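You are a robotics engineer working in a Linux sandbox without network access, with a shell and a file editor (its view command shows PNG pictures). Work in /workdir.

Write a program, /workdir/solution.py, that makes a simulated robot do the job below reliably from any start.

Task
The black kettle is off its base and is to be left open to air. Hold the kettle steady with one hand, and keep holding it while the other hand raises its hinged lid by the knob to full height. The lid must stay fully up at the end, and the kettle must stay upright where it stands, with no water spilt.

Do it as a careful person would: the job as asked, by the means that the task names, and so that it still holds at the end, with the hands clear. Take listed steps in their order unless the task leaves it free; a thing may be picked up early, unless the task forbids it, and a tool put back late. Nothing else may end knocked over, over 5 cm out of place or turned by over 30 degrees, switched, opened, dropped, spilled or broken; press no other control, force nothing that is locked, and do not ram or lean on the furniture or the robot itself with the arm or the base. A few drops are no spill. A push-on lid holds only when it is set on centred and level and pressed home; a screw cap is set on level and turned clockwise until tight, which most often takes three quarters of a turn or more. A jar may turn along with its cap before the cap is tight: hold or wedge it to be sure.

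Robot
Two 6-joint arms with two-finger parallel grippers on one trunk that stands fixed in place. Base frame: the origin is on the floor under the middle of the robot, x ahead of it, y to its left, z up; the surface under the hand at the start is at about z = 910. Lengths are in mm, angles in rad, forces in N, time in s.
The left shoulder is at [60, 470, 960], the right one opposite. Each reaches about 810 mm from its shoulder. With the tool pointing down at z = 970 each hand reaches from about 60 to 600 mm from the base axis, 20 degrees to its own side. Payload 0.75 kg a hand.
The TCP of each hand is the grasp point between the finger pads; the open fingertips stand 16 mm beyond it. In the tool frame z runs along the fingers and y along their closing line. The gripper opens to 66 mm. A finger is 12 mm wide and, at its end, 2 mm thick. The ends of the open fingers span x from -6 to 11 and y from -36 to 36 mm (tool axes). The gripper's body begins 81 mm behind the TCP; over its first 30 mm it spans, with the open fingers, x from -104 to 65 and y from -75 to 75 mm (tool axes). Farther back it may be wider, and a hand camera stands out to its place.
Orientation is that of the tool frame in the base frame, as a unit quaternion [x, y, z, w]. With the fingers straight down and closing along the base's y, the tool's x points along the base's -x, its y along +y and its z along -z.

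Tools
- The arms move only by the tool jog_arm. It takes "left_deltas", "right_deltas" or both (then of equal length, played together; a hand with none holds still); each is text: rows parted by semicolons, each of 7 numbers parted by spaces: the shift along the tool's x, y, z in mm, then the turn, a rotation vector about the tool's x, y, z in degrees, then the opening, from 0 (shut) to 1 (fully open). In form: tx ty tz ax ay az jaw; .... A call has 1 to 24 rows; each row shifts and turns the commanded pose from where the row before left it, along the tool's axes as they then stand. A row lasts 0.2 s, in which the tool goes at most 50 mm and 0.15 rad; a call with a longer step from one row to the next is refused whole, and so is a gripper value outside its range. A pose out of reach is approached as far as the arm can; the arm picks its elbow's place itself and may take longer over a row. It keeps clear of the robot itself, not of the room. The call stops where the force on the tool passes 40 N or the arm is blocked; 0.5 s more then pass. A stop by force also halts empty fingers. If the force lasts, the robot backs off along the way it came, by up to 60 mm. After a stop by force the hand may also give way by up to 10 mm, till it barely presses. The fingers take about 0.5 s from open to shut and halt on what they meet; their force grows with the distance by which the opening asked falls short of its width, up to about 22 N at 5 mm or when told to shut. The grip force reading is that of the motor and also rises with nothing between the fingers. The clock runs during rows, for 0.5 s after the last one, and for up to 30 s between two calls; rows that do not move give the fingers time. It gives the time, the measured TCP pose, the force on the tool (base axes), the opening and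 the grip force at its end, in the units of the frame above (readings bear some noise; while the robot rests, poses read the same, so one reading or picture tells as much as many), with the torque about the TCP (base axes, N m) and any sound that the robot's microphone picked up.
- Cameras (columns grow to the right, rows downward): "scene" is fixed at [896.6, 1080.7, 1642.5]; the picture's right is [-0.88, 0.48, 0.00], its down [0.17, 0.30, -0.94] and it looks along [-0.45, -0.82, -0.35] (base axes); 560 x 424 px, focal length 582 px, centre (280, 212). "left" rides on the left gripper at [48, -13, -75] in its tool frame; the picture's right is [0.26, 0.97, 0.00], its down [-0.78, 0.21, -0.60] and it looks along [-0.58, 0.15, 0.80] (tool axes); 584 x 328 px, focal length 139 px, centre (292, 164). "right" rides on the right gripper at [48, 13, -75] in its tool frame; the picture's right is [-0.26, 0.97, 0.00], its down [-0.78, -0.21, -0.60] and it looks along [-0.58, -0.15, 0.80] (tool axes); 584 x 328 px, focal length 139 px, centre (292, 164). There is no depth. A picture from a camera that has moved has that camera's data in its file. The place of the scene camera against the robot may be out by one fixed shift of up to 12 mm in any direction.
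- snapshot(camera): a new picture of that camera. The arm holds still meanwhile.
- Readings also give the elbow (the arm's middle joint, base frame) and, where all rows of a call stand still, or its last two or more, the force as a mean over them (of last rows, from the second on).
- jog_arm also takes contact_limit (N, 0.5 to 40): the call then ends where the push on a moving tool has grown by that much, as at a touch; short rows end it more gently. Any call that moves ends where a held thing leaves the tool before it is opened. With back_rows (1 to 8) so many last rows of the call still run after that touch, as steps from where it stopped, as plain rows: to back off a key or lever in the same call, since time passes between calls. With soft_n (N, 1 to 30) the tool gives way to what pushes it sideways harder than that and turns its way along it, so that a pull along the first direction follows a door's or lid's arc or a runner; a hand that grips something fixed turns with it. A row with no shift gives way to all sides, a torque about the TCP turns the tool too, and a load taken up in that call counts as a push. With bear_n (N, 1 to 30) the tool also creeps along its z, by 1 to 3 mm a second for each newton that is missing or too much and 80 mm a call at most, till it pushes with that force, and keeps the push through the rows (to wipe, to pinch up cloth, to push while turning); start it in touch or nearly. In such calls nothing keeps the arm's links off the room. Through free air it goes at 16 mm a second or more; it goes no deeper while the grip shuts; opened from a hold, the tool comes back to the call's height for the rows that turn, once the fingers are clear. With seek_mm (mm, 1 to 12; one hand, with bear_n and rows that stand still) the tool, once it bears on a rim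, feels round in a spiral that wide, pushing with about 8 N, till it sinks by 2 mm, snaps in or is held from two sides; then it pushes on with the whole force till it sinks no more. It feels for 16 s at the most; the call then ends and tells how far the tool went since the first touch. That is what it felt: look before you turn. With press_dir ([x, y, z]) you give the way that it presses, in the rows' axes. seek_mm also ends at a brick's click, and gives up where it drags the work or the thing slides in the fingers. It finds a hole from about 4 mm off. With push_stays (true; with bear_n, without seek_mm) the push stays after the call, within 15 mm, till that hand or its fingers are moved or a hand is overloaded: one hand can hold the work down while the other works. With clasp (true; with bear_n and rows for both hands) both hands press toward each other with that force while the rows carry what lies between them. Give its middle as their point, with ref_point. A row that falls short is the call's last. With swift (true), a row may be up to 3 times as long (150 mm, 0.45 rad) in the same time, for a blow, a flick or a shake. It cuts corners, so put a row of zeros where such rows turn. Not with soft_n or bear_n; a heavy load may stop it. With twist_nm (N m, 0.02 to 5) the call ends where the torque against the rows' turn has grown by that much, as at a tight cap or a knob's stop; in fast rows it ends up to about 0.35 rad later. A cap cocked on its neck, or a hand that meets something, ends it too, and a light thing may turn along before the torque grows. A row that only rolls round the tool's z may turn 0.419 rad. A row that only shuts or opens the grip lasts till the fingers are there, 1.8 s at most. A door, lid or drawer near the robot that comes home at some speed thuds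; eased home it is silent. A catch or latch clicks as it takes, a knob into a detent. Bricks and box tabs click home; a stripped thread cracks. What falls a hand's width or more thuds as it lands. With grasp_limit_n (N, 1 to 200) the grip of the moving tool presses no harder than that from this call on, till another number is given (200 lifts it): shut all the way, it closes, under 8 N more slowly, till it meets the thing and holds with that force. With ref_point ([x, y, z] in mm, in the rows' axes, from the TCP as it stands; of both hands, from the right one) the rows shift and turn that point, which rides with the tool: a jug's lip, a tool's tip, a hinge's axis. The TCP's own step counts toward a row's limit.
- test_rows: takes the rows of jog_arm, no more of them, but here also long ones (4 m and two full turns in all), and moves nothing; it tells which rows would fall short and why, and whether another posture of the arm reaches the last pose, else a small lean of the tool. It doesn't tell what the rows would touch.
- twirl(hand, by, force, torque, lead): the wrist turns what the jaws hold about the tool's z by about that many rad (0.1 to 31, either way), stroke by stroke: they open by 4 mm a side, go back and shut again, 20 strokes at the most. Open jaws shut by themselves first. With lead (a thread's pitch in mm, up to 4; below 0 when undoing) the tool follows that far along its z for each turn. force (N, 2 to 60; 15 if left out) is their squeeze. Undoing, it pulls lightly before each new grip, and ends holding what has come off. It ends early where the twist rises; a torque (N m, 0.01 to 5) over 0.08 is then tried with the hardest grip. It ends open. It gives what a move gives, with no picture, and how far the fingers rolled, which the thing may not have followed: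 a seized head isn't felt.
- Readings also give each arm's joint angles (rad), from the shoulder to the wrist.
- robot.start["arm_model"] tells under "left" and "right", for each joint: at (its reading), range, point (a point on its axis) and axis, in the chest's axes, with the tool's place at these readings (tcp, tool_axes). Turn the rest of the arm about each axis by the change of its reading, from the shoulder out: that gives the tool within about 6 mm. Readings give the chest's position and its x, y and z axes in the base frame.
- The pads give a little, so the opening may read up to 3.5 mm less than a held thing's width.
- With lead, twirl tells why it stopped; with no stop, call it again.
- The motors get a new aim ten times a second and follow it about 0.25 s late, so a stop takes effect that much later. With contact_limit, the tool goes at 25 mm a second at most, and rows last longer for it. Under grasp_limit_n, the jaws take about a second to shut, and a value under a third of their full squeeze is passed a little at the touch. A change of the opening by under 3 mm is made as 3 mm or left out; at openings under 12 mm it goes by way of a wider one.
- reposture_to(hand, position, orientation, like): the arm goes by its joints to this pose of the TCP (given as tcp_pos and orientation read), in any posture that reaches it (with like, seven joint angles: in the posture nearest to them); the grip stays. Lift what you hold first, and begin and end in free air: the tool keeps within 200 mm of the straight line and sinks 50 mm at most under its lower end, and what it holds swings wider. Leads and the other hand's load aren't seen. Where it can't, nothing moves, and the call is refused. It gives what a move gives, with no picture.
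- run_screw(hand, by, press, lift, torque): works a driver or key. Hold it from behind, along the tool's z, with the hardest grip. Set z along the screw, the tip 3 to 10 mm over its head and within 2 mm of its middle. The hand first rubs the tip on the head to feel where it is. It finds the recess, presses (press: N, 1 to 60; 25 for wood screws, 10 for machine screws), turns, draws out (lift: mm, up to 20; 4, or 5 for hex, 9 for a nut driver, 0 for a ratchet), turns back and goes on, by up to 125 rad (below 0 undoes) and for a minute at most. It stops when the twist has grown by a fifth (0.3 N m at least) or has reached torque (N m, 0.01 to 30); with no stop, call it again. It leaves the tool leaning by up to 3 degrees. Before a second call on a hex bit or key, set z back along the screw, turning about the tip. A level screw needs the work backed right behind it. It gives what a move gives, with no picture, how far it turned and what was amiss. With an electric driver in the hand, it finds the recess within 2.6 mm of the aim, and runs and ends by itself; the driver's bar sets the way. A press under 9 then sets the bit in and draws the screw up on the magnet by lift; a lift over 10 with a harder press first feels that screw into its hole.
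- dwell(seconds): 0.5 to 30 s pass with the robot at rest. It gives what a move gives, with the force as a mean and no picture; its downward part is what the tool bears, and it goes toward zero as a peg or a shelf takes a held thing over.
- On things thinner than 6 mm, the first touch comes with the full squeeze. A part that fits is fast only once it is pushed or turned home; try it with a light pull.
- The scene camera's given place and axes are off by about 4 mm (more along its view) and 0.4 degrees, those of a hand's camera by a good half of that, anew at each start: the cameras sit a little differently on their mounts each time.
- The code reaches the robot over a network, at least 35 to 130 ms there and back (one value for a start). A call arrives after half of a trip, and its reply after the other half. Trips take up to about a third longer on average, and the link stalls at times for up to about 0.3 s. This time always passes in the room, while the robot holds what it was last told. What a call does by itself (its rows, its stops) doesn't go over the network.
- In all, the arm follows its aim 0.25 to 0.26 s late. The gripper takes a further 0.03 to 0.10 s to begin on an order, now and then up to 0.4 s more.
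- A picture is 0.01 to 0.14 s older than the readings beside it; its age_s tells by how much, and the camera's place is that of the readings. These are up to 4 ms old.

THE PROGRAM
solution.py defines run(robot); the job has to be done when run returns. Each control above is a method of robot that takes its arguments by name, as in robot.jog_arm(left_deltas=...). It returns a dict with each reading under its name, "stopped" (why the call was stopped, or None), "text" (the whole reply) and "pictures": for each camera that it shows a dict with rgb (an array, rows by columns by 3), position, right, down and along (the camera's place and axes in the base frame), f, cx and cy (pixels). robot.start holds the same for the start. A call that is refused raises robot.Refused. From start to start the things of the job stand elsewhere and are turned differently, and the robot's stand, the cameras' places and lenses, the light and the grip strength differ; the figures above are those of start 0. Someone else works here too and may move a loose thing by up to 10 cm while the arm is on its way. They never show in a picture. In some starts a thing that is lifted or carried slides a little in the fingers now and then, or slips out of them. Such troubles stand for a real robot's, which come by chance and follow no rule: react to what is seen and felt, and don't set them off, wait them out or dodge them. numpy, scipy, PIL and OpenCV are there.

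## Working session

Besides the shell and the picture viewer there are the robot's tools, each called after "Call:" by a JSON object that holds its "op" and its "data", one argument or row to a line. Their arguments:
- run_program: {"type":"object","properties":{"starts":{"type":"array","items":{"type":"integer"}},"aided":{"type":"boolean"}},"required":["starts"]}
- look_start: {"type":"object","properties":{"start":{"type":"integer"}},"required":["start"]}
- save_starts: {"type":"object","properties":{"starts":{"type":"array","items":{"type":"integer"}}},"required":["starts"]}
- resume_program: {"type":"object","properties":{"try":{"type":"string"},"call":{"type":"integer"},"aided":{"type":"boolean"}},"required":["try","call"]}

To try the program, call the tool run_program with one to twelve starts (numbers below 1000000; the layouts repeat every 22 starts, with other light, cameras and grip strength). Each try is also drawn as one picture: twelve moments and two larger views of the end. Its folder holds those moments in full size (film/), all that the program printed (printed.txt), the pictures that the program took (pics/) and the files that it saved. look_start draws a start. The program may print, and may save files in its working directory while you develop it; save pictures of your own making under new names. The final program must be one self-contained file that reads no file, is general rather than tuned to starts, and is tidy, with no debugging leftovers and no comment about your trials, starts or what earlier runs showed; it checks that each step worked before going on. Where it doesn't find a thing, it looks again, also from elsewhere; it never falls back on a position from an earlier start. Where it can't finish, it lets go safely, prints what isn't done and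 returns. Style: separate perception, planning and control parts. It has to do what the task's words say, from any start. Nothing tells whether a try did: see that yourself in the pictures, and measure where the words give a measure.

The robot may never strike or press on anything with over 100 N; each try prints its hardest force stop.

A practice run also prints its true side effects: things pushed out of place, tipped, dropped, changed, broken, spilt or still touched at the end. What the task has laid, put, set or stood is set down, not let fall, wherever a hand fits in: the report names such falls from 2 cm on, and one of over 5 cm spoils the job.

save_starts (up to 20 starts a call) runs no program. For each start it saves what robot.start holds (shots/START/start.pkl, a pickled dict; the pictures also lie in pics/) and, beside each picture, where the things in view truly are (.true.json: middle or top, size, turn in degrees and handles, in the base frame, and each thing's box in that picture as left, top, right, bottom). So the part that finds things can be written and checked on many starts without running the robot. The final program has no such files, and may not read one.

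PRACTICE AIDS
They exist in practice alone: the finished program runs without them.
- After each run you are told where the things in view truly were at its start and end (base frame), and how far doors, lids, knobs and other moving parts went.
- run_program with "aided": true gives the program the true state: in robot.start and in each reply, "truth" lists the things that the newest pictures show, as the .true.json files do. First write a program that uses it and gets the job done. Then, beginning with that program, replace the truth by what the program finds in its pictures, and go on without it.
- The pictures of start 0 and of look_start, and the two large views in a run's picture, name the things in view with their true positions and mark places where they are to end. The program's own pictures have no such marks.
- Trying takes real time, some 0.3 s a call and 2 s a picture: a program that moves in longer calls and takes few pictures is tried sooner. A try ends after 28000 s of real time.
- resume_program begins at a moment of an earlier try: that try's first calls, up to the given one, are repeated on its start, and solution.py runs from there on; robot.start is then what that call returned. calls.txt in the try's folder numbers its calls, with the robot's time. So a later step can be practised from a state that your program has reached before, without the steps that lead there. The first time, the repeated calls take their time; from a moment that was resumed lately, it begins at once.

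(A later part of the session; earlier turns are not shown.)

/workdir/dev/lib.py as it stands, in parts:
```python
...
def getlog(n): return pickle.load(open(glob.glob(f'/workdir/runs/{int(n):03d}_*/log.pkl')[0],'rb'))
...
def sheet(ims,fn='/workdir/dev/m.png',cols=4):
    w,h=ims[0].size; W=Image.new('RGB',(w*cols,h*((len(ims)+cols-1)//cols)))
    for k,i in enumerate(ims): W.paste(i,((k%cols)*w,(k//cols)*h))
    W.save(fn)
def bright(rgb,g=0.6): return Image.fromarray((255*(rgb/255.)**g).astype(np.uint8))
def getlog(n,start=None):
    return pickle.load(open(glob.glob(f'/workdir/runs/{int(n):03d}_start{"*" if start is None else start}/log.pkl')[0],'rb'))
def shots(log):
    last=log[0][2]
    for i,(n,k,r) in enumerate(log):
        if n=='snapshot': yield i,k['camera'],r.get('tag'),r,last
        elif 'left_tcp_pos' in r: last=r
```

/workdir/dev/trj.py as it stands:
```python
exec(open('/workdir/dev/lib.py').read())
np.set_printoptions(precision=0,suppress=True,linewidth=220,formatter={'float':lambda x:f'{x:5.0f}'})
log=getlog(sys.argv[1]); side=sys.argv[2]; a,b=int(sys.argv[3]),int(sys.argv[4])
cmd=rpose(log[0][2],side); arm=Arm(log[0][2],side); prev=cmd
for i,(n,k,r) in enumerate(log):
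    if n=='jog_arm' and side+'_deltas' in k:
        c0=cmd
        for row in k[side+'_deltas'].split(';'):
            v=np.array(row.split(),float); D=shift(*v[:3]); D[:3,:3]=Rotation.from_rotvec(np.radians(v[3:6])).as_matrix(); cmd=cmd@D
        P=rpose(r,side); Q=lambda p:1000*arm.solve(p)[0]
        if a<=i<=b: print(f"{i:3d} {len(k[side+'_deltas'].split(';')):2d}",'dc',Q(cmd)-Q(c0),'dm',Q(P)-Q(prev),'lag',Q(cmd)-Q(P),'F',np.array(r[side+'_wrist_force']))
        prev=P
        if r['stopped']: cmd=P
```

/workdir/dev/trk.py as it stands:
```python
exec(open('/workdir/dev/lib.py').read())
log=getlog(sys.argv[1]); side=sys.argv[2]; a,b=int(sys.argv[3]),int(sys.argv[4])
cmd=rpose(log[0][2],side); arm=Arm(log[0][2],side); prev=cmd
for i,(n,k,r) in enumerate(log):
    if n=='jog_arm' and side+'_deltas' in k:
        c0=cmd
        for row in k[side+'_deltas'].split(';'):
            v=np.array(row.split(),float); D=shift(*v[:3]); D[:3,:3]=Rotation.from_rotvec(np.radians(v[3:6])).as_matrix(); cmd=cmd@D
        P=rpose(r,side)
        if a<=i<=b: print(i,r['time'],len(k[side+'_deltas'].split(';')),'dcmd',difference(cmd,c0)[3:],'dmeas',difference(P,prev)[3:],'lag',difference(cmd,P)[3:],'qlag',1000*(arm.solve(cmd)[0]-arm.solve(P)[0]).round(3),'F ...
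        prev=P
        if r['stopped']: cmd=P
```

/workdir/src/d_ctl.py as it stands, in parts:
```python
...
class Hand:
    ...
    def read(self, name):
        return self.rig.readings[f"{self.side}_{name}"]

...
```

```bash
cd /workdir; cat > dev/tp.py <<'EOF'
exec(open('/workdir/dev/lib.py').read())
log=getlog(sys.argv[1],sys.argv[2]); want=sys.argv[3].split(','); ims=[]
for i,cam,tag,r,last in shots(log):
    if f'{cam}:{tag}' in want or f'{cam}:*' in want or str(i) in want:
        im=bright(r['pictures'][cam]['rgb'],0.55)
        im=im.crop((132,20,452,260)).resize((480,360),Image.LANCZOS) if cam!='scene' else im.resize((480,360))
        ImageDraw.Draw(im).text((3,3),f"#{i} {cam} {tag}",fill=(255,0,0)); ims.append(im)
sheet(ims,fn=sys.argv[4] if len(sys.argv)>4 else '/workdir/dev/m.png')
EOF
sed -i 's/^log=getlog(sys.argv\[1\]); side/log=getlog(*sys.argv[1].split(":")); side/' dev/trk.py dev/trj.py
python dev/tp.py 14 22 'left:hover,left:b70,left:b25,left:b0,left:closed,left:arc88,left:held,left:back'; python dev/trk.py 14:22 left 5 25 | cut -c1-170;  python dev/trk.py 14:22 left 60 90 | cut -c1-170
```

```text
6 9.0 16 dcmd [ 99.3 -49.5   8.7] dmeas [ 98.3 -48.4   8.8] lag [ 1.4 -1.   0.2] qlag [  7.   2.   1. -17.  -7.  -4.] F [2.2, -3.5, 8.2]
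8 13.9 19 dcmd [ 30.7 -52.5 -46.3] dmeas [ 32.2 -52.1 -43.2] lag [-0.1 -1.5 -3. ] qlag [-1.  3.  6. -4. -7.  1.] F [1.8, 0.2, 7.2]
10 14.9 1 dcmd [0. 0. 0.] dmeas [ 0.1 -0.6 -1.8] lag [-0.2 -0.9 -1.2] qlag [  4.   2.   2. -17.  -1.   6.] F [-1.5, 2.1, 4.6]
11 16.6 6 dcmd [ 13.5 -28.2 -27.5] dmeas [ 11.5 -26.  -32.4] lag [ 1.8 -3.   3.8] qlag [  1.   6. -13.  -9.  -5.  10.] F [-10.0, 12.2, -7.0]
13 18.1 4 dcmd [  8.1 -15.9 -17.7] dmeas [  9.  -13.7 -10. ] lag [ 0.9 -5.3 -3.9] qlag [ -1.  13.  -1. -19. -15.  13.] F [-13.0, 14.6, -1.5]
14 18.8 1 dcmd [ -2.1   0.2 -14.4] dmeas [ 1.4 -1.4 -2. ] lag [ -2.6  -3.7 -16.3] qlag [ -4.  19.  16. -17.  -2.  10.] F [4.9, 0.3, 19.4]
15 19.5 1 dcmd [-2.5  0.8 -6.2] dmeas [-0.8  0.6 -0.5] lag [ -4.2  -3.5 -22. ] qlag [ -6.  26.  16. -14.  12.   6.] F [-5.7, 9.7, 5.3]
17 20.3 1 dcmd [-0.5 -2.2 -1.9] dmeas [ 0.  -0.2  0.1] lag [ -4.8  -5.5 -24. ] qlag [ -8.  29.  19. -21.   5.  11.] F [1.9, 2.7, 17.0]
18 21.1 1 dcmd [-0.9 -1.3 -0.4] dmeas [ 0.2 -0.2  0.1] lag [ -5.9  -6.5 -24.5] qlag [-10.  30.  19. -22.   6.  20.] F [3.9, 0.8, 19.1]
19 22.4 1 dcmd [0. 0. 0.] dmeas [-1.4 -1.6 -4.8] lag [ -4.5  -4.9 -19.7] qlag [-10.  23.  17. -10.   1.   8.] F [3.2, 3.8, 14.8]
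20 23.4 2 dcmd [0. 0. 0.] dmeas [0. 0. 0.] lag [ -4.5  -4.9 -19.7] qlag [ -9.  25.  13. -12.   7.  11.] F [1.6, 4.2, 14.8]
67 86.6 1 dcmd [0. 0. 0.] dmeas [ -2.9  -4.5 -15. ] lag [-1.6 -0.4 -4.7] qlag [-0.  4.  6. -8.  2.  7.] F [1.9, -0.3, 6.3]
68 88.7 8 dcmd [-32.2  40.9  54.1] dmeas [-29.8  35.6  32.6] lag [-4.   4.8 16.8] qlag [  7. -34.   0. -16.   2.   9.] F [8.4, -10.7, 1.3]
69 89.7 1 dcmd [0. 0. 0.] dmeas [0.  0.8 1.1] lag [-4.   4.  15.7] qlag [  5. -31.  -1. -13.   2.   7.] F [11.4, -12.6, 5.9]
71 95.2 23 dcmd [-129.5  145.6   59.8] dmeas [-128.8  144.2   70.1] lag [-4.6  5.4  5.4] qlag [  8. -26.   7. -12.   2.   9.] F [9.4, -9.7, 11.4]
```

View /workdir/dev/m.png

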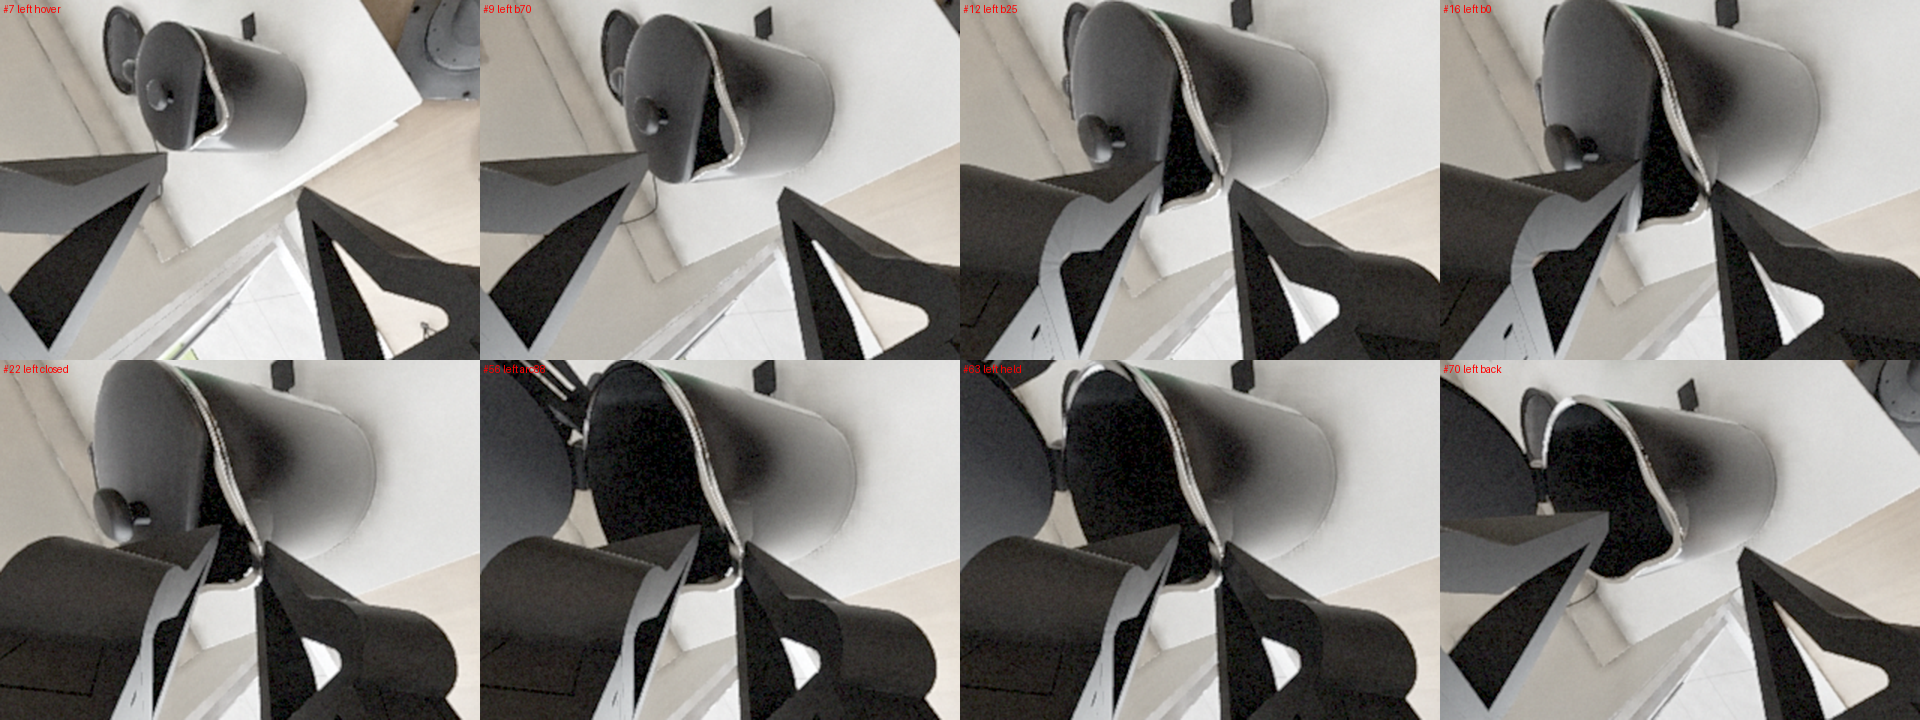

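```bash
cd /workdir && ls && ls src dev runs && wc -l src/* && cat src/a_geom.py src/b_see.py
```

```text
dev
pics
runs
shots
solution.py
src
start0
dev:
__pycache__
calib.py
exp1.py
exp2.py
exp3.py
exp4.py
exp5.py
exp6.py
exp7.py
hook.py
kin.py
lib.py
list.py
m.png
mk.sh
mont.py
pics.py
shape.pkl
sheet0.png
sheet1.png
src_v1
t1.py
t2.py
t3.py
t4.py
t5.py
t6.py
t7.py
tp.py
trj.py
trk.py
vis0.py
zoom.png
zoom.py

runs:
002_start1
004_start10
005_start9
006_start9
007_start13
008_start19
009_start1
009_start2
009_start3
009_start4
010_start1
010_start2
010_start3
011_start16
012_start19
012_start7
013_start13
013_start19
013_start4
013_start7
014_start22
014_start23
014_start24
014_start25
014_start26
014_start27
014_start28
014_start7

src:
a_geom.py
b_see.py
c_plan.py
d_ctl.py
  154 src/a_geom.py
  207 src/b_see.py
  249 src/c_plan.py
  119 src/d_ctl.py
  729 total
"""Hold the kettle with one hand and raise its lid by the knob with the other.

Lengths are in mm and angles in rad; poses are 4 x 4 matrices. The kettle's own
frame has its origin under the middle of the body, x toward the handle and z up.
"""
from dataclasses import dataclass
from itertools import product
from typing import Callable

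import cv2
import numpy as np
from scipy.spatial.transform import Rotation

SIDES = ("left", "right")
COUNTER_Z = 910.0
MAST_X, MAST_R = -210.0, 50.0
JAW_MAX = 66.0


class Failed(Exception):
    """A step did not work."""


# ----------------------------------------------------------------------------
# Geometry
# ----------------------------------------------------------------------------

def unit(v):
    return v / np.maximum(np.linalg.norm(v, axis=-1, keepdims=True), 1e-9)


def turn(axis, angle):
    """Poses turned about a coordinate axis (0, 1 or 2); angle may be an array."""
    angle = np.asarray(angle, float)
    i, j = (axis + 1) % 3, (axis + 2) % 3
    pose = np.tile(np.eye(4), angle.shape + (1, 1))
    pose[..., i, i] = pose[..., j, j] = np.cos(angle)
    pose[..., j, i] = np.sin(angle)
    pose[..., i, j] = -np.sin(angle)
    return pose


def shift(x=0.0, y=0.0, z=0.0):
    offset = np.stack(np.broadcast_arrays(x, y, z), -1)
    pose = np.tile(np.eye(4), offset.shape[:-1] + (1, 1))
    pose[..., :3, 3] = offset
    return pose


def carry(pose, points):
    """Points (..., n, 3) given in the frame of a pose, in the outer frame."""
    return points @ np.swapaxes(pose[..., :3, :3], -1, -2) + pose[..., None, :3, 3]


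def nudged(pose, step, about):
    """A pose turned by step[:3] about a point and then shifted by step[3:]."""
    change = shift(*(about + step[3:]))
    change[:3, :3] = Rotation.from_rotvec(step[:3]).as_matrix()
    return change @ shift(*-about) @ pose


def difference(to, start, point=(0.0, 0.0, 0.0)):
    """Rotation vector between two poses, and the shift of a point riding on them."""
    spin = Rotation.from_matrix(to[:3, :3] @ start[:3, :3].T).as_rotvec()
    return np.r_[spin, ((to - start) @ np.r_[point, 1.0])[:3]]


def subdivided(start, poses, length, angle):
    """The poses with others put between, so that no step is longer or turns more than this."""
    steps = []
    for pose in poses:
        change = difference(pose, start)
        count = int(max(np.linalg.norm(change[3:]) / length, np.linalg.norm(change[:3]) / angle)) + 1
        steps += [nudged(start, change * k / count, start[:3, 3]) for k in range(1, count + 1)]
        start = pose
    return steps


def pointing(azimuth, pitch, roll=0.0):
    """Tool orientation: fingers along the azimuth and pitched down; at roll 0 the camera is below."""
    return turn(2, azimuth) @ turn(1, pitch) @ turn(0, roll) @ turn(1, np.pi / 2)


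def upright(pose):
    """The kettle pose that stands level on the counter and is nearest to a fitted one."""
    middle = carry(pose, MIDDLE[None])[0]
    return shift(middle[0], middle[1], COUNTER_Z) @ turn(2, np.arctan2(pose[1, 0], pose[0, 0]))


# ----------------------------------------------------------------------------
# Shapes of the kettle and of the hand
# ----------------------------------------------------------------------------

MIDDLE = np.array([0.0, 0.0, 160.0])
FOOT_R, BODY_R, BODY_TAPER = 77.4, 79.7, 0.1047
RIM_R, RIM_Z, SPOUT_LENGTH, SPOUT_SPAN = 58.9, 194.4, 17.8, 0.66
SPOUT_WALL, SPOUT_WIDTH = np.array([-55.0, 0.0, 194.0]), 20.0
LID_R, LID_Z, LID_DOME, LID_CUT = 58.6, 198.0, 11.0, -38.0
HINGE = np.array([58.0, 0.0, 199.0])
LID_OPEN = np.radians(82)
KNOB = np.array([-16.2, 0.0, 222.0])
KNOB_RADII = np.array([11.8, 11.8, 5.3])
BAR_X, BAR_SLANT, BAR_R, BAR_HALF_WIDTH = 124.0, 0.043, 10.0, 11.6
HANDLE_TOP, HANDLE_BOTTOM, HANDLE_BEND = 179.0, 41.8, 29.0

# Cross-sections of a finger: z, the range of x, and the range of y beyond its pad.
FINGER = np.array([(16, -6, 7, 0, 3), (2, -9, 11, 0, 8), (-14, -13, 15, 1, 14), (-30, -18, 19, 2, 20),
                   (-44, -22, 25, 3, 25), (-56, -25, 25, 4, 26), (-70, -26, 18, 4, 26)], float)
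# Spheres (x, y, z, radius) round the rail, the cameras and the wrist.
PALM = np.array([(x, y, -96, 19) for x in (-12, 12) for y in (-58, -35, -12, 12, 35, 58)]
                + [(-78, 0, -113, 36), (-45, 0, -120, 22), (48, 8, -80, 19), (48, -8, -80, 19),
                   (0, 0, -130, 36), (0, 0, -165, 36), (0, 0, -200, 38)], float)


def finger_corners(opening):
    """Corners of the fingers' sections in the tool frame: (finger, section, corner, 3)."""
    return np.array([[[(x, side * (opening / 2 + y), z) for x in (x0, x1) for y in (y0, y1)]
                      for z, x0, x1, y0, y1 in FINGER] for side in (1, -1)])


def lid_pose(angle):
    """Carries the shut lid to this opening angle, in the kettle's frame."""
    return shift(*HINGE) @ turn(1, angle) @ shift(*-HINGE)


def bar_x(z):
    return BAR_X + BAR_SLANT * (113 - z)


def rim_radius(bearing):
    """Radius of the rim, spout included, at a bearing from the handle (0 to 2 pi)."""
    return RIM_R + SPOUT_LENGTH * np.cos(np.clip((bearing - np.pi) / SPOUT_SPAN, -1, 1) * np.pi / 2) ** 4


def kettle_distance(points, lid=0.0):
    """Rough signed distance from points (..., n, 3) in the kettle's frame to its surface."""
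    def extruded(a, b):
        return np.hypot(np.maximum(a, 0), np.maximum(b, 0)) + np.minimum(np.maximum(a, b), 0)

    x, y, z = np.moveaxis(points, -1, 0)
    flare = (rim_radius(np.arctan2(y, x) % (2 * np.pi)) - RIM_R) * np.clip((z - 165) / 30, 0, 1)
    body = extruded(np.hypot(x, y) - (BODY_R - BODY_TAPER * z + flare), abs(z - 98) - 97.5)
    loop = extruded(x - bar_x(z) + HANDLE_BEND, abs(z - (HANDLE_TOP + HANDLE_BOTTOM) / 2)
                    - (HANDLE_TOP - HANDLE_BOTTOM) / 2 + HANDLE_BEND) - HANDLE_BEND
    handle = extruded(np.hypot(loop, y) - BAR_R, 50 - x)
    on_lid = carry(lid_pose(-np.asarray(lid)), points)
    x, y, z = np.moveaxis(on_lid, -1, 0)
    r = np.hypot(x, y)
    dome = LID_Z + LID_DOME * np.sqrt(np.clip(1 - (r / LID_R) ** 2, 0, 1))
    cover = extruded(np.maximum(r - LID_R, LID_CUT - x), np.maximum(z - dome, RIM_Z + 1 - z))
    knob = extruded(np.hypot(x - KNOB[0], y) - 6.5, abs(z - KNOB[2])) - KNOB_RADII[2]
    return np.minimum(np.minimum(body, handle), np.minimum(cover, knob))


# ----------------------------------------------------------------------------
# Perception
# ----------------------------------------------------------------------------

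BODY, HANDLE, RIM, LID, GRIP = range(5)


class View:
    """A picture with its camera, and a mask of the pixels that the robot does not cover."""

    def __init__(self, picture):
        self.eye = np.array(picture["position"], float)
        self.axes = np.array([picture["right"], picture["down"], picture["along"]], float)
        self.focal = picture["f"]
        self.centre = np.array([picture["cx"], picture["cy"]]) - 0.5
        grey = np.asarray(picture["rgb"], np.float32).mean(2) / 255
        self.tone = cv2.GaussianBlur(np.sqrt(grey + 0.01), (0, 0), 0.7)
        self.free = np.ones(grey.shape, np.float32)

    def project(self, points):
        local = (points - self.eye) @ self.axes.T
        return self.centre + self.focal * local[..., :2] / np.maximum(local[..., 2:], 1.0)

    def sample(self, image, pixels):
        grid = pixels.astype(np.float32).reshape(-1, pixels.shape[-2], 2)
        return cv2.remap(image, grid, None, cv2.INTER_LINEAR).reshape(pixels.shape[:-1])

    def cover(self, points, margin):
        """Masks the hull of these points, widened by a margin in pixels."""
        hull = cv2.convexHull(np.clip(self.project(points), -4000, 4000).round().astype(np.int32))
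        cv2.fillConvexPoly(self.free, hull, 0.0)
        cv2.polylines(self.free, [hull], True, 0.0, 2 * margin + 1)

    def cover_fingers(self, tool, opening, margin):
        for finger in finger_corners(opening):
            for near, far in zip(finger, finger[1:]):
                self.cover(carry(tool, np.vstack([near, far])), margin)

    def cover_spheres(self, centres, radii):
        ball = unit(np.array(list(product((-1, -0.4, 0.4, 1), repeat=3))))
        for centre, radius in zip(centres, radii):
            if (centre - self.eye) @ self.axes[2] > radius:
                self.cover(centre + (radius + 8) * ball, 1)


def circle(count):
    angle = np.arange(count) * 2 * np.pi / count
    return np.stack([np.cos(angle), np.sin(angle), np.zeros(count)], -1)


def ring_outline(eye, centres, first, radii, slope=0.0):
    """Outline points and normals of a shape made of rings, each spanned by first and the y axis."""
    second = np.array([0.0, 1.0, 0.0])
    axis = np.cross(first, second)
    a, b, height = (((eye - centres) * v).sum(-1) for v in (first, second, axis))
    cosine = (radii - slope * height) / np.hypot(a, b)
    angle = (np.arctan2(b, a) + [[1], [-1]] * np.arccos(np.clip(cosine, -1, 1)))[..., None]
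    radial = np.cos(angle) * first + np.sin(angle) * second
    seen = abs(cosine) < 1
    return ((centres + radii[:, None] * radial)[:, seen].reshape(-1, 3),
            unit(radial + slope * axis)[:, seen].reshape(-1, 3))


def ellipsoid_outline(eye, centre, radii, count):
    toward = (eye - centre) / radii
    distance = np.linalg.norm(toward)
    first = unit(np.cross(toward, [0.01, 0.02, 1.0]))
    frame = np.array([first, np.cross(unit(toward), first), unit(toward)])
    sphere = toward / distance ** 2 + np.sqrt(max(1 - distance ** -2, 0)) * circle(count) @ frame
    return centre + sphere * radii, unit(sphere / radii)


def edge_outline(eye, points, tangents, outward):
    normals = unit(np.cross(tangents, points - eye))
    return points, normals * np.sign((normals * outward).sum(-1, keepdims=True))


def handle_rings():
    """Centres of the handle's cross-sections, and the outward direction at each."""
    top, bottom, inner = HANDLE_TOP - HANDLE_BEND, HANDLE_BOTTOM + HANDLE_BEND, -HANDLE_BEND
    quarter = np.linspace(0, np.pi / 2, 6)
    rows = ([(x, top, 0) for x in np.linspace(inner - 26, inner - 6, 4)] + [(inner, top, a) for a in quarter]
            + [(inner, z, np.pi / 2) for z in np.linspace(top - 7, bottom + 7, 10)]
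            + [(inner, bottom, a + np.pi / 2) for a in quarter] + [(inner - x, bottom, np.pi) for x in (7, 14)])
    x, z, angle = np.array(rows).T
    outward = np.stack([np.sin(angle), 0 * x, np.cos(angle)], -1)
    centres = np.stack([x, 0 * x, z], -1) + HANDLE_BEND * outward
    centres[:, 0] += bar_x(centres[:, 2])
    return centres, outward


def outline(eye, lid=0.0):
    """The kettle's edges that show from a point in its frame: points, outward normals and parts."""
    up = np.array([0.0, 0.0, 1.0])
    heights = np.linspace(18, 186, 20)
    pieces = [(BODY, *ring_outline(eye, heights[:, None] * up, np.array([1.0, 0, 0]),
                                   BODY_R - BODY_TAPER * heights, BODY_TAPER))]
    radial = circle(48)
    radial = radial[(radial @ eye) > FOOT_R]
    pieces.append((BODY, *edge_outline(eye, FOOT_R * radial + up, np.cross(up, radial), radial - up)))

    centres, outward = handle_rings()
    widen = np.array([1, BAR_HALF_WIDTH / BAR_R, 1])
    points, normals = ring_outline(eye / widen, centres, outward, np.full(len(centres), BAR_R))
    pieces.append((HANDLE, points * widen, unit(normals / widen)))

    rim = circle(72) * rim_radius(np.arange(72) * 2 * np.pi / 72)[:, None] + RIM_Z * up
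    tangents = np.roll(rim, -1, 0) - np.roll(rim, 1, 0)
    outward = unit(np.cross(tangents, up))
    facing = (unit(eye - rim) * outward).sum(-1) > 0.2
    pieces.append((RIM, *edge_outline(eye, rim[facing], tangents[facing], outward[facing])))

    raised = lid_pose(lid)
    lid_eye = carry(lid_pose(-lid), eye[None])[0]
    points, normals = ellipsoid_outline(lid_eye, LID_Z * up, np.array([LID_R, LID_R, LID_DOME]), 56)
    real = (points[:, 0] > LID_CUT) & (points[:, 2] > LID_Z - 2.5)
    across = np.linspace(-0.9, 0.9, 11) * np.sqrt(LID_R ** 2 - LID_CUT ** 2)
    crest = LID_Z + LID_DOME * np.sqrt(1 - (across ** 2 + LID_CUT ** 2) / LID_R ** 2)
    cut = np.stack([np.full(11, LID_CUT), across, crest if lid_eye[2] > RIM_Z else np.full(11, RIM_Z + 2)], -1)
    for part, (points, normals) in ((LID, (points[real], normals[real])),
                                    (LID, edge_outline(lid_eye, cut, np.gradient(cut, axis=0), [-1, 0, 0])),
                                    (GRIP, ellipsoid_outline(lid_eye, KNOB, KNOB_RADII, 16))):
        pieces.append((part, carry(raised, points), normals @ raised[:3, :3].T))

    parts = np.concatenate([np.full(len(piece[1]), piece[0]) for piece in pieces])
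    points, normals = (np.vstack([piece[i] for piece in pieces]) for i in (1, 2))
    rays = unit(eye - points)[:, None] * (3 + np.arange(17)[:, None] ** 1.9)
    hidden = kettle_distance(points[:, None] + rays, lid).min(1) < -1.5
    backed = kettle_distance((points + 2 * normals)[:, None] - rays, lid).min(1) < 0
    shown = ~hidden & (~backed | (parts == RIM) | (parts == GRIP))
    return points[shown], normals[shown], parts[shown]


@dataclass
class Edges:
    """The kettle's outline laid over a picture, with the picture's edge strength across each point."""
    points: np.ndarray
    parts: np.ndarray
    pixels: np.ndarray
    normals: np.ndarray
    offsets: np.ndarray
    strength: np.ndarray
    usable: np.ndarray


def trace(view, kettle, lid, reach):
    """Dark-to-light steps (bright lines for the rim) within some pixels of the expected outline."""
    points, normals, parts = outline(carry(np.linalg.inv(kettle), view.eye[None])[0], lid)
    pixels = view.project(carry(kettle, points))
    normals = unit(view.project(carry(kettle, points + 0.5 * normals)) - pixels)
    offsets = np.arange(-reach - 3, reach + 3.1, 0.5)
    line = pixels[:, None] + normals[:, None] * offsets[:, None]
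    along = normals[:, None, ::-1] * [1, -1]
    tone = sum(view.sample(view.tone, line + k * along) for k in (-1, 0, 1)) / 3
    free = view.sample(view.free, line) > 0.99
    step = tone[:, 8:-4] - tone[:, 4:-8]
    strength = np.maximum(step, -0.3 * step)
    strength[parts == GRIP] = 1.5 * abs(step[parts == GRIP])
    inner, outer = tone[:, :-12], tone[:, 12:]
    ridge = tone[:, 6:-6] - 0.5 * np.maximum(inner, outer) - 0.25 * (inner + outer)
    strength[parts == RIM] = np.maximum(ridge[parts == RIM], 0)
    strength *= free[:, 3:-9] & free[:, 9:-3]
    usable = free[:, abs(offsets) <= 2].all(1)
    return Edges(points, parts, pixels, normals, offsets[6:-6], strength, usable)


def nearest_peaks(edges, reach):
    """Offset and weight of the best edge across each outline point."""
    before, peak, after = edges.strength[:, :-2], edges.strength[:, 1:-1], edges.strength[:, 2:]
    offsets = edges.offsets[1:-1] + 0.25 * (before - after) / np.minimum(before - 2 * peak + after, -1e-6)
    peak = peak * ((peak >= before) & (peak > after) & (before > 0) & (after > 0) & (peak > 0.025))
    best = np.argmax(peak * np.exp(-0.5 * (edges.offsets[1:-1] / (0.8 * reach)) ** 2), 1)
    rows = np.arange(len(best))
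    weights = np.clip(peak[rows, best] / 0.12, 0, 1)
    return np.where(weights > 0, offsets[rows, best], 0), weights


def doubt(kettle, pivot, tilt, offset, slide=0.0, yaw=0.0):
    """Information matrix of a kettle pose as one camera sees it.

    The camera may be tilted about a pivot and offset; the kettle may have slid and turned.
    """
    lever = np.vstack([np.eye(3), np.cross(np.eye(3), carry(kettle, MIDDLE[None])[0] - pivot).T])
    own = np.square([0, 0, np.radians(yaw), np.hypot(offset, slide), np.hypot(offset, slide), offset])
    return np.linalg.inv(lever @ lever.T * np.radians(tilt) ** 2 + np.diag(own))


def align(view, start, expected, information, lid=0.0, reaches=(10, 7, 5, 3, 3, 2)):
    """Moves a kettle pose till its outline lies on the picture's edges, held back toward the expected one."""
    pose = start
    for reach in reaches:
        edges = trace(view, pose, lid, reach)
        offsets, weights = nearest_peaks(edges, reach)
        goal = edges.pixels + edges.normals * offsets[:, None]
        spread = max(0.4 * reach, 0.7)
        for _ in range(3):
            middle = carry(pose, MIDDLE[None])[0]
            trials = np.array([pose] + [nudged(pose, step, middle) for step in 1e-4 * np.eye(6)])
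            misses = ((view.project(carry(trials, edges.points)) - goal) * edges.normals).sum(-1)
            slopes = (misses[1:] - misses[0]) / 1e-4
            weighted = slopes * 0.5 * weights / (1 + (misses[0] / spread) ** 2) ** 2 / min(spread, 2) ** 2
            pull = information @ difference(pose, expected, MIDDLE)
            pose = nudged(pose, -np.linalg.solve(weighted @ slopes.T + information,
                                                 weighted @ misses[0] + pull), middle)
    return pose
```

```bash
cd /workdir && cat src/c_plan.py
```

```text
# ----------------------------------------------------------------------------
# Planning
# ----------------------------------------------------------------------------

class Arm:
    """Kinematics of one arm, in the postures with the elbow up and the wrist bent forward."""
    JOINTS = [0, 1, 3, 4, 5, 6]

    def __init__(self, start, side):
        model = start["arm_model"][side]
        points = np.array(model["point"])
        self.side = side
        self.shoulder = points[1] + start["chest position"]
        upper = points[3] - points[1]
        self.upper = np.linalg.norm(upper)
        self.fore = np.linalg.norm(points[5] - points[3])
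        self.hand = np.linalg.norm(model["tcp"] - points[5])
        self.kink = np.arctan2(upper[0], upper[2]) - model["at"][1]
        mirror = np.sign(model["axis"][0][2])
        self.signs = np.array([mirror, 1, 1, mirror, 1, mirror])
        self.low, self.high = np.array(model["range"])[self.JOINTS].T

    def links(self, q):
        """Elbow point, wrist point and tool pose at joint angles (..., 6)."""
        q = np.moveaxis(np.asarray(q), -1, 0)
        waist = turn(2, q[0])
        elbow = self.shoulder + self.upper * (waist @ turn(1, q[1] + self.kink))[..., :3, 2]
        forearm = waist @ turn(1, q[1] + q[2] - np.pi / 2)
        wrist = elbow + self.fore * forearm[..., :3, 0]
        tool = forearm @ turn(0, q[3]) @ turn(1, q[4]) @ turn(0, q[5]) @ turn(1, np.pi / 2)
        tool[..., :3, 3] = wrist + self.hand * tool[..., :3, 2]
        return elbow, wrist, tool

    def solve(self, tool):
        """Joint angles for tool poses, and the reach that is left over."""
        x, y, z = np.moveaxis(tool[..., :3, 3] - self.hand * tool[..., :3, 2] - self.shoulder, -1, 0)
        span = np.sqrt(x * x + y * y + z * z)
        cosine = (span ** 2 - self.upper ** 2 - self.fore ** 2) / (2 * self.upper * self.fore)
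        bend = np.arccos(np.clip(cosine, -1, 1))
        lean = np.arctan2(np.hypot(x, y), z) - np.arctan2(self.fore * np.sin(bend),
                                                          self.upper + self.fore * np.cos(bend))
        waist = np.arctan2(y, x)
        rest = turn(1, np.pi / 2 - lean - bend) @ turn(2, -waist) @ tool @ turn(1, -np.pi / 2)
        q = [waist, lean - self.kink, bend + self.kink, np.arctan2(rest[..., 1, 0], -rest[..., 2, 0]),
             np.arccos(np.clip(rest[..., 0, 0], -1, 1)), np.arctan2(rest[..., 0, 1], rest[..., 0, 2])]
        return np.stack(q, -1), self.upper + self.fore - span

    def strain(self, tool):
        """Joint angles along tool paths (..., n, 4, 4) and how awkward each path is (inf: impossible)."""
        q, spare = self.solve(tool)
        spare = spare.min(-1)
        room = np.minimum(q - self.low, self.high - q).min((-1, -2))
        bent = q[..., 4].min(-1)
        jump = abs(np.diff(q, axis=-2)).max((-1, -2), initial=0)
        cost = (7 * shortfall(spare, 50) + 2 * shortfall(room, 0.45) + 3 * shortfall(bent, 0.7))
        return q, np.where((spare > 6) & (room > 0.08) & (bent > 0.2) & (jump < 0.9), cost, np.inf)

    def spheres(self, q, opening):
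        """Centres (..., n, 3) and radii (n) of spheres round the fingers, the hand and the links."""
        elbow, wrist, tool = self.links(q)
        corners = finger_corners(opening).reshape(-1, 3)
        along = np.linspace(0, 1, 7)[1:, None]
        centres = [carry(tool, np.vstack([corners, PALM[:, :3]])),
                   wrist[..., None, :] + along * (elbow - wrist)[..., None, :],
                   elbow[..., None, :] + along[:3] * (self.shoulder - elbow)[..., None, :]]
        return np.concatenate(centres, -2), np.r_[np.zeros(len(corners)), PALM[:, 3], np.full(9, 33.0)]


def shortfall(value, wanted):
    return np.maximum(1 - value / wanted, 0) ** 2


def local_spheres(arm, q, opening, kettle):
    """An arm's spheres in the kettle's frame."""
    centres, radii = arm.spheres(q, opening)
    return carry(np.linalg.inv(kettle), centres), radii


def headroom(spheres, kettle):
    """Least gap of an arm to the robot's mast, to the counter and to what may stand round the kettle."""
    centres, radii = spheres
    x, y, _ = np.moveaxis(carry(kettle, centres), -1, 0)
    clutter = np.interp(np.hypot(centres[..., 0], centres[..., 1]), [300, 370], [55, 175])
    above = centres[..., 2] - clutter * np.clip((x - 300) / 100, 0, 1)
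    return (np.minimum(above, np.hypot(x - MAST_X, y) - MAST_R) - radii).min(-1)


def gap_between(first, second):
    """Least gap between two arms' spheres; all but the fingers count a little larger."""
    (a, ra), (b, rb) = first, second
    ra, rb = ra + 5 * (ra > 0), rb + 5 * (rb > 0)
    squared = (a * a).sum(-1)[..., :, None] + (b * b).sum(-1)[..., None, :] - 2 * a @ np.swapaxes(b, -1, -2)
    return (np.sqrt(np.maximum(squared, 0)) - ra[:, None] - rb).min((-1, -2))


def handle_poses():
    """The fingers close across the handle's upright bar."""
    for z, bearing, pitch, roll in product((118, 138), range(-110, 111, 10), (10, 22, 35, 48), (0, 180)):
        pose = shift(bar_x(z), 0, z) @ pointing(*np.radians([bearing + 180, pitch, roll])) @ shift(z=-2)
        yield pose, 0.6 * (bearing / 100) ** 2 + 0.3 * (pitch / 48) ** 2


def spout_poses():
    """One finger lies under the spout, the other on the wall behind it, in the gap before the lid."""
    for pitch, slant, roll in product((40, 48, 56, 64), range(-40, 41, 10), (90, -90)):
        pose = (shift(*SPOUT_WALL) @ pointing(0, np.radians(pitch)) @ shift(x=SPOUT_WIDTH / 2)
                @ turn(2, np.radians(roll)) @ turn(1, np.radians(slant)) @ shift(z=-7))
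        yield pose, 2.2 + (slant / 25) ** 2 + ((pitch - 50) / 20) ** 2


def knob_poses():
    """The fingers lie low over the lid and close on the knob's sides."""
    for bearing, pitch, roll in product(range(0, 360, 5), (9, 14, 20, 26, 33, 40), (0, 180)):
        pose = (shift(*KNOB) @ shift(z=-4.5) @ pointing(*np.radians([bearing + 180, pitch, roll]))
                @ shift(z=-2 - 0.3 * max(pitch - 24, 0)))
        yield pose, 0.5 * ((pitch - 22) / 15) ** 2


@dataclass(frozen=True)
class Part:
    """A part to take: its grip poses, the opening to come with, the least gap of the
    fingers on the way, and the range of openings that show that it is held."""
    name: str
    poses: Callable
    opening: float
    finger_gap: float
    widths: tuple


HANDLE_PART = Part("handle", handle_poses, 50.0, 6.0, (14.0, 30.0))
SPOUT_PART = Part("spout", spout_poses, 34.0, -np.inf, (12.0, 28.0))
KNOB_PART = Part("knob", knob_poses, 42.0, -6.0, (17.0, 28.0))
HOVER, STANDOFF = 150.0, 70.0
FINGER_POINTS = 2 * 4 * len(FINGER)


@dataclass
class Grip:
    """A way for one hand to take a part, in the frame of the kettle with its lid shut."""
    part: Part
    side: str
    pose: np.ndarray
    cost: float
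    swept: tuple

    def at(self, back=0.0, lid=0.0):
        """The tool's pose this far back from the grip; on the knob it goes with the lid."""
        return lid_pose(lid if self.part is KNOB_PART else 0.0) @ self.pose @ shift(z=-back)


def grips(arm, kettle, part, keep=30):
    """The best ways for an arm to come to a part of the kettle and to work it."""
    poses, costs = map(np.array, zip(*part.poses()))
    stages = [(back, 0.0) for back in (STANDOFF, 45, 25, 12, 0)]
    if part is KNOB_PART:
        stages += [(0, lid) for lid in np.linspace(0, LID_OPEN, 9)[1:]]
        stages += [(back, LID_OPEN) for back in (20, 45, STANDOFF)]
    backs, lids = np.array(stages, float).T
    q, strain = arm.strain(kettle @ lid_pose(lids) @ poses[:, None] @ shift(z=-backs))
    possible = np.isfinite(strain)
    poses, q, costs = poses[possible], q[possible], (costs + strain)[possible]
    centres, radii = local_spheres(arm, q, part.opening, kettle)
    gaps = kettle_distance(centres, lids) - radii
    fingers = gaps[..., :FINGER_POINTS].min((1, 2)) - part.finger_gap
    rest, around = gaps[..., FINGER_POINTS:].min((1, 2)), headroom((centres, radii), kettle).min(1)
    costs += shortfall(fingers, 4) + 2 * shortfall(rest, 30) + shortfall(around, 25)
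    costs[(fingers < 0) | (rest < 9) | (around < 0)] = np.inf
    if part is not KNOB_PART:
        centres, radii = local_spheres(arm, q[:, -1:], np.mean(part.widths), kettle)
    return [Grip(part, arm.side, poses[i], costs[i], (centres[i], radii))
            for i in np.argsort(costs)[:keep] if np.isfinite(costs[i])]


def crowding(hold, lift):
    """What it costs that the lifting hand comes near the holding one (inf: too near)."""
    gap = gap_between(hold.swept, lift.swept).min()
    return shortfall(gap, 50) + 4 * shortfall(gap, 16) if gap > 8 else np.inf


def plan_job(arms, kettle):
    """The best pair of a hold (on the handle, else on the spout) and a grip on the knob."""
    best, least = None, np.inf
    for holder, lifter in (SIDES, SIDES[::-1]):
        holds = grips(arms[holder], kettle, HANDLE_PART) + grips(arms[holder], kettle, SPOUT_PART)
        lifts = grips(arms[lifter], kettle, KNOB_PART)
        for hold, lift in sorted(product(holds, lifts), key=lambda pair: pair[0].cost + pair[1].cost):
            if hold.cost + lift.cost >= least:
                break
            cost = hold.cost + lift.cost + crowding(hold, lift)
            if cost < least:
                best, least = (hold, lift), cost
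    if best is None:
        raise Failed("no pair of grips reaches the kettle where it stands")
    return best


def revise(arm, grip, kettle, partner):
    """The best grip near a planned one, for the kettle as this hand's camera sees it."""
    def cost(other):
        pair = (partner, other) if grip.part is KNOB_PART else (other, partner)
        return other.cost + crowding(*pair) + np.linalg.norm(difference(other.pose, grip.pose)[:3])

    best = min(grips(arm, kettle, grip.part), key=cost, default=None)
    if best is None or not np.isfinite(cost(best)):
        raise Failed(f"the {grip.side} hand cannot reach the {grip.part.name}")
    return best


def hover_pose(arm, grip, kettle, lid):
    """A pose on the way to a grip, as far back as there is room for, to look at the kettle from."""
    poses = kettle @ np.array([grip.at(back, lid) for back in np.linspace(HOVER, STANDOFF, 5)])
    q, strain = arm.strain(poses[:, None])
    free = np.isfinite(strain) & (headroom(local_spheres(arm, q[:, 0], JAW_MAX, kettle), kettle) > 15)
    return poses[np.argmax(free) if free.any() else -1]


def lookout_pose(arm, target, distance):
    """A pose above everything on the counter, with the hand's camera turned toward a place."""
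    toward = target[:2] - arm.shoulder[:2]
    radius = np.clip(np.linalg.norm(toward) - distance, 220, 430)
    place = arm.shoulder[:2] + radius * unit(toward)
    return shift(*place, COUNTER_Z + 290) @ pointing(np.arctan2(toward[1], toward[0]), np.radians(78))


def plan_route(arm, start, goal, opening, kettle, lid, other):
    """Tool poses from one pose to another that keep clear of the kettle and of the other arm's spheres."""
    def detours(pose):
        poses = [shift(z=up) @ pose @ shift(z=-back) for up, back in product((0, 70, 150), (0, 60, 130))]
        q, strain = arm.strain(np.array(poses)[:, None])
        strain[0] = 0
        return q[np.isfinite(strain), 0]

    first, last = detours(start), detours(goal)
    even = np.linspace(0, 1, 17)[1:, None]
    blends = [even ** np.repeat(powers, 3) for powers in ((1, 1), (1, 3), (3, 1))]
    paths = np.array([np.vstack([np.linspace(first[0], a, 4)[1:], a + blend * (b - a),
                                 np.linspace(b, last[0], 4)[1:]]) for a, b, blend in product(first, last, blends)])
    centres, radii = spheres = local_spheres(arm, paths, opening, kettle)
    to_kettle = (kettle_distance(centres, lid) - radii).min(-1)
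    gaps = np.stack([to_kettle, gap_between(arm.spheres(paths, opening), other),
                     headroom(spheres, kettle) + 15]).min(-1)
    length = abs(np.diff(paths, axis=1) * [1, 1, 1, 0.3, 0.3, 0.1]).sum((1, 2))
    best = np.argmin(8 * shortfall(gaps, 70).sum(0) + 3 * shortfall(to_kettle, 130).mean(1) + 0.3 * length)
    if gaps[:, best].min() < 5:
        raise Failed(f"the {arm.side} hand has no free way")
    moving = abs(np.diff(paths[best], axis=0, prepend=first[:1])).max(1) > 0
    return arm.links(paths[best][moving])[2]
```

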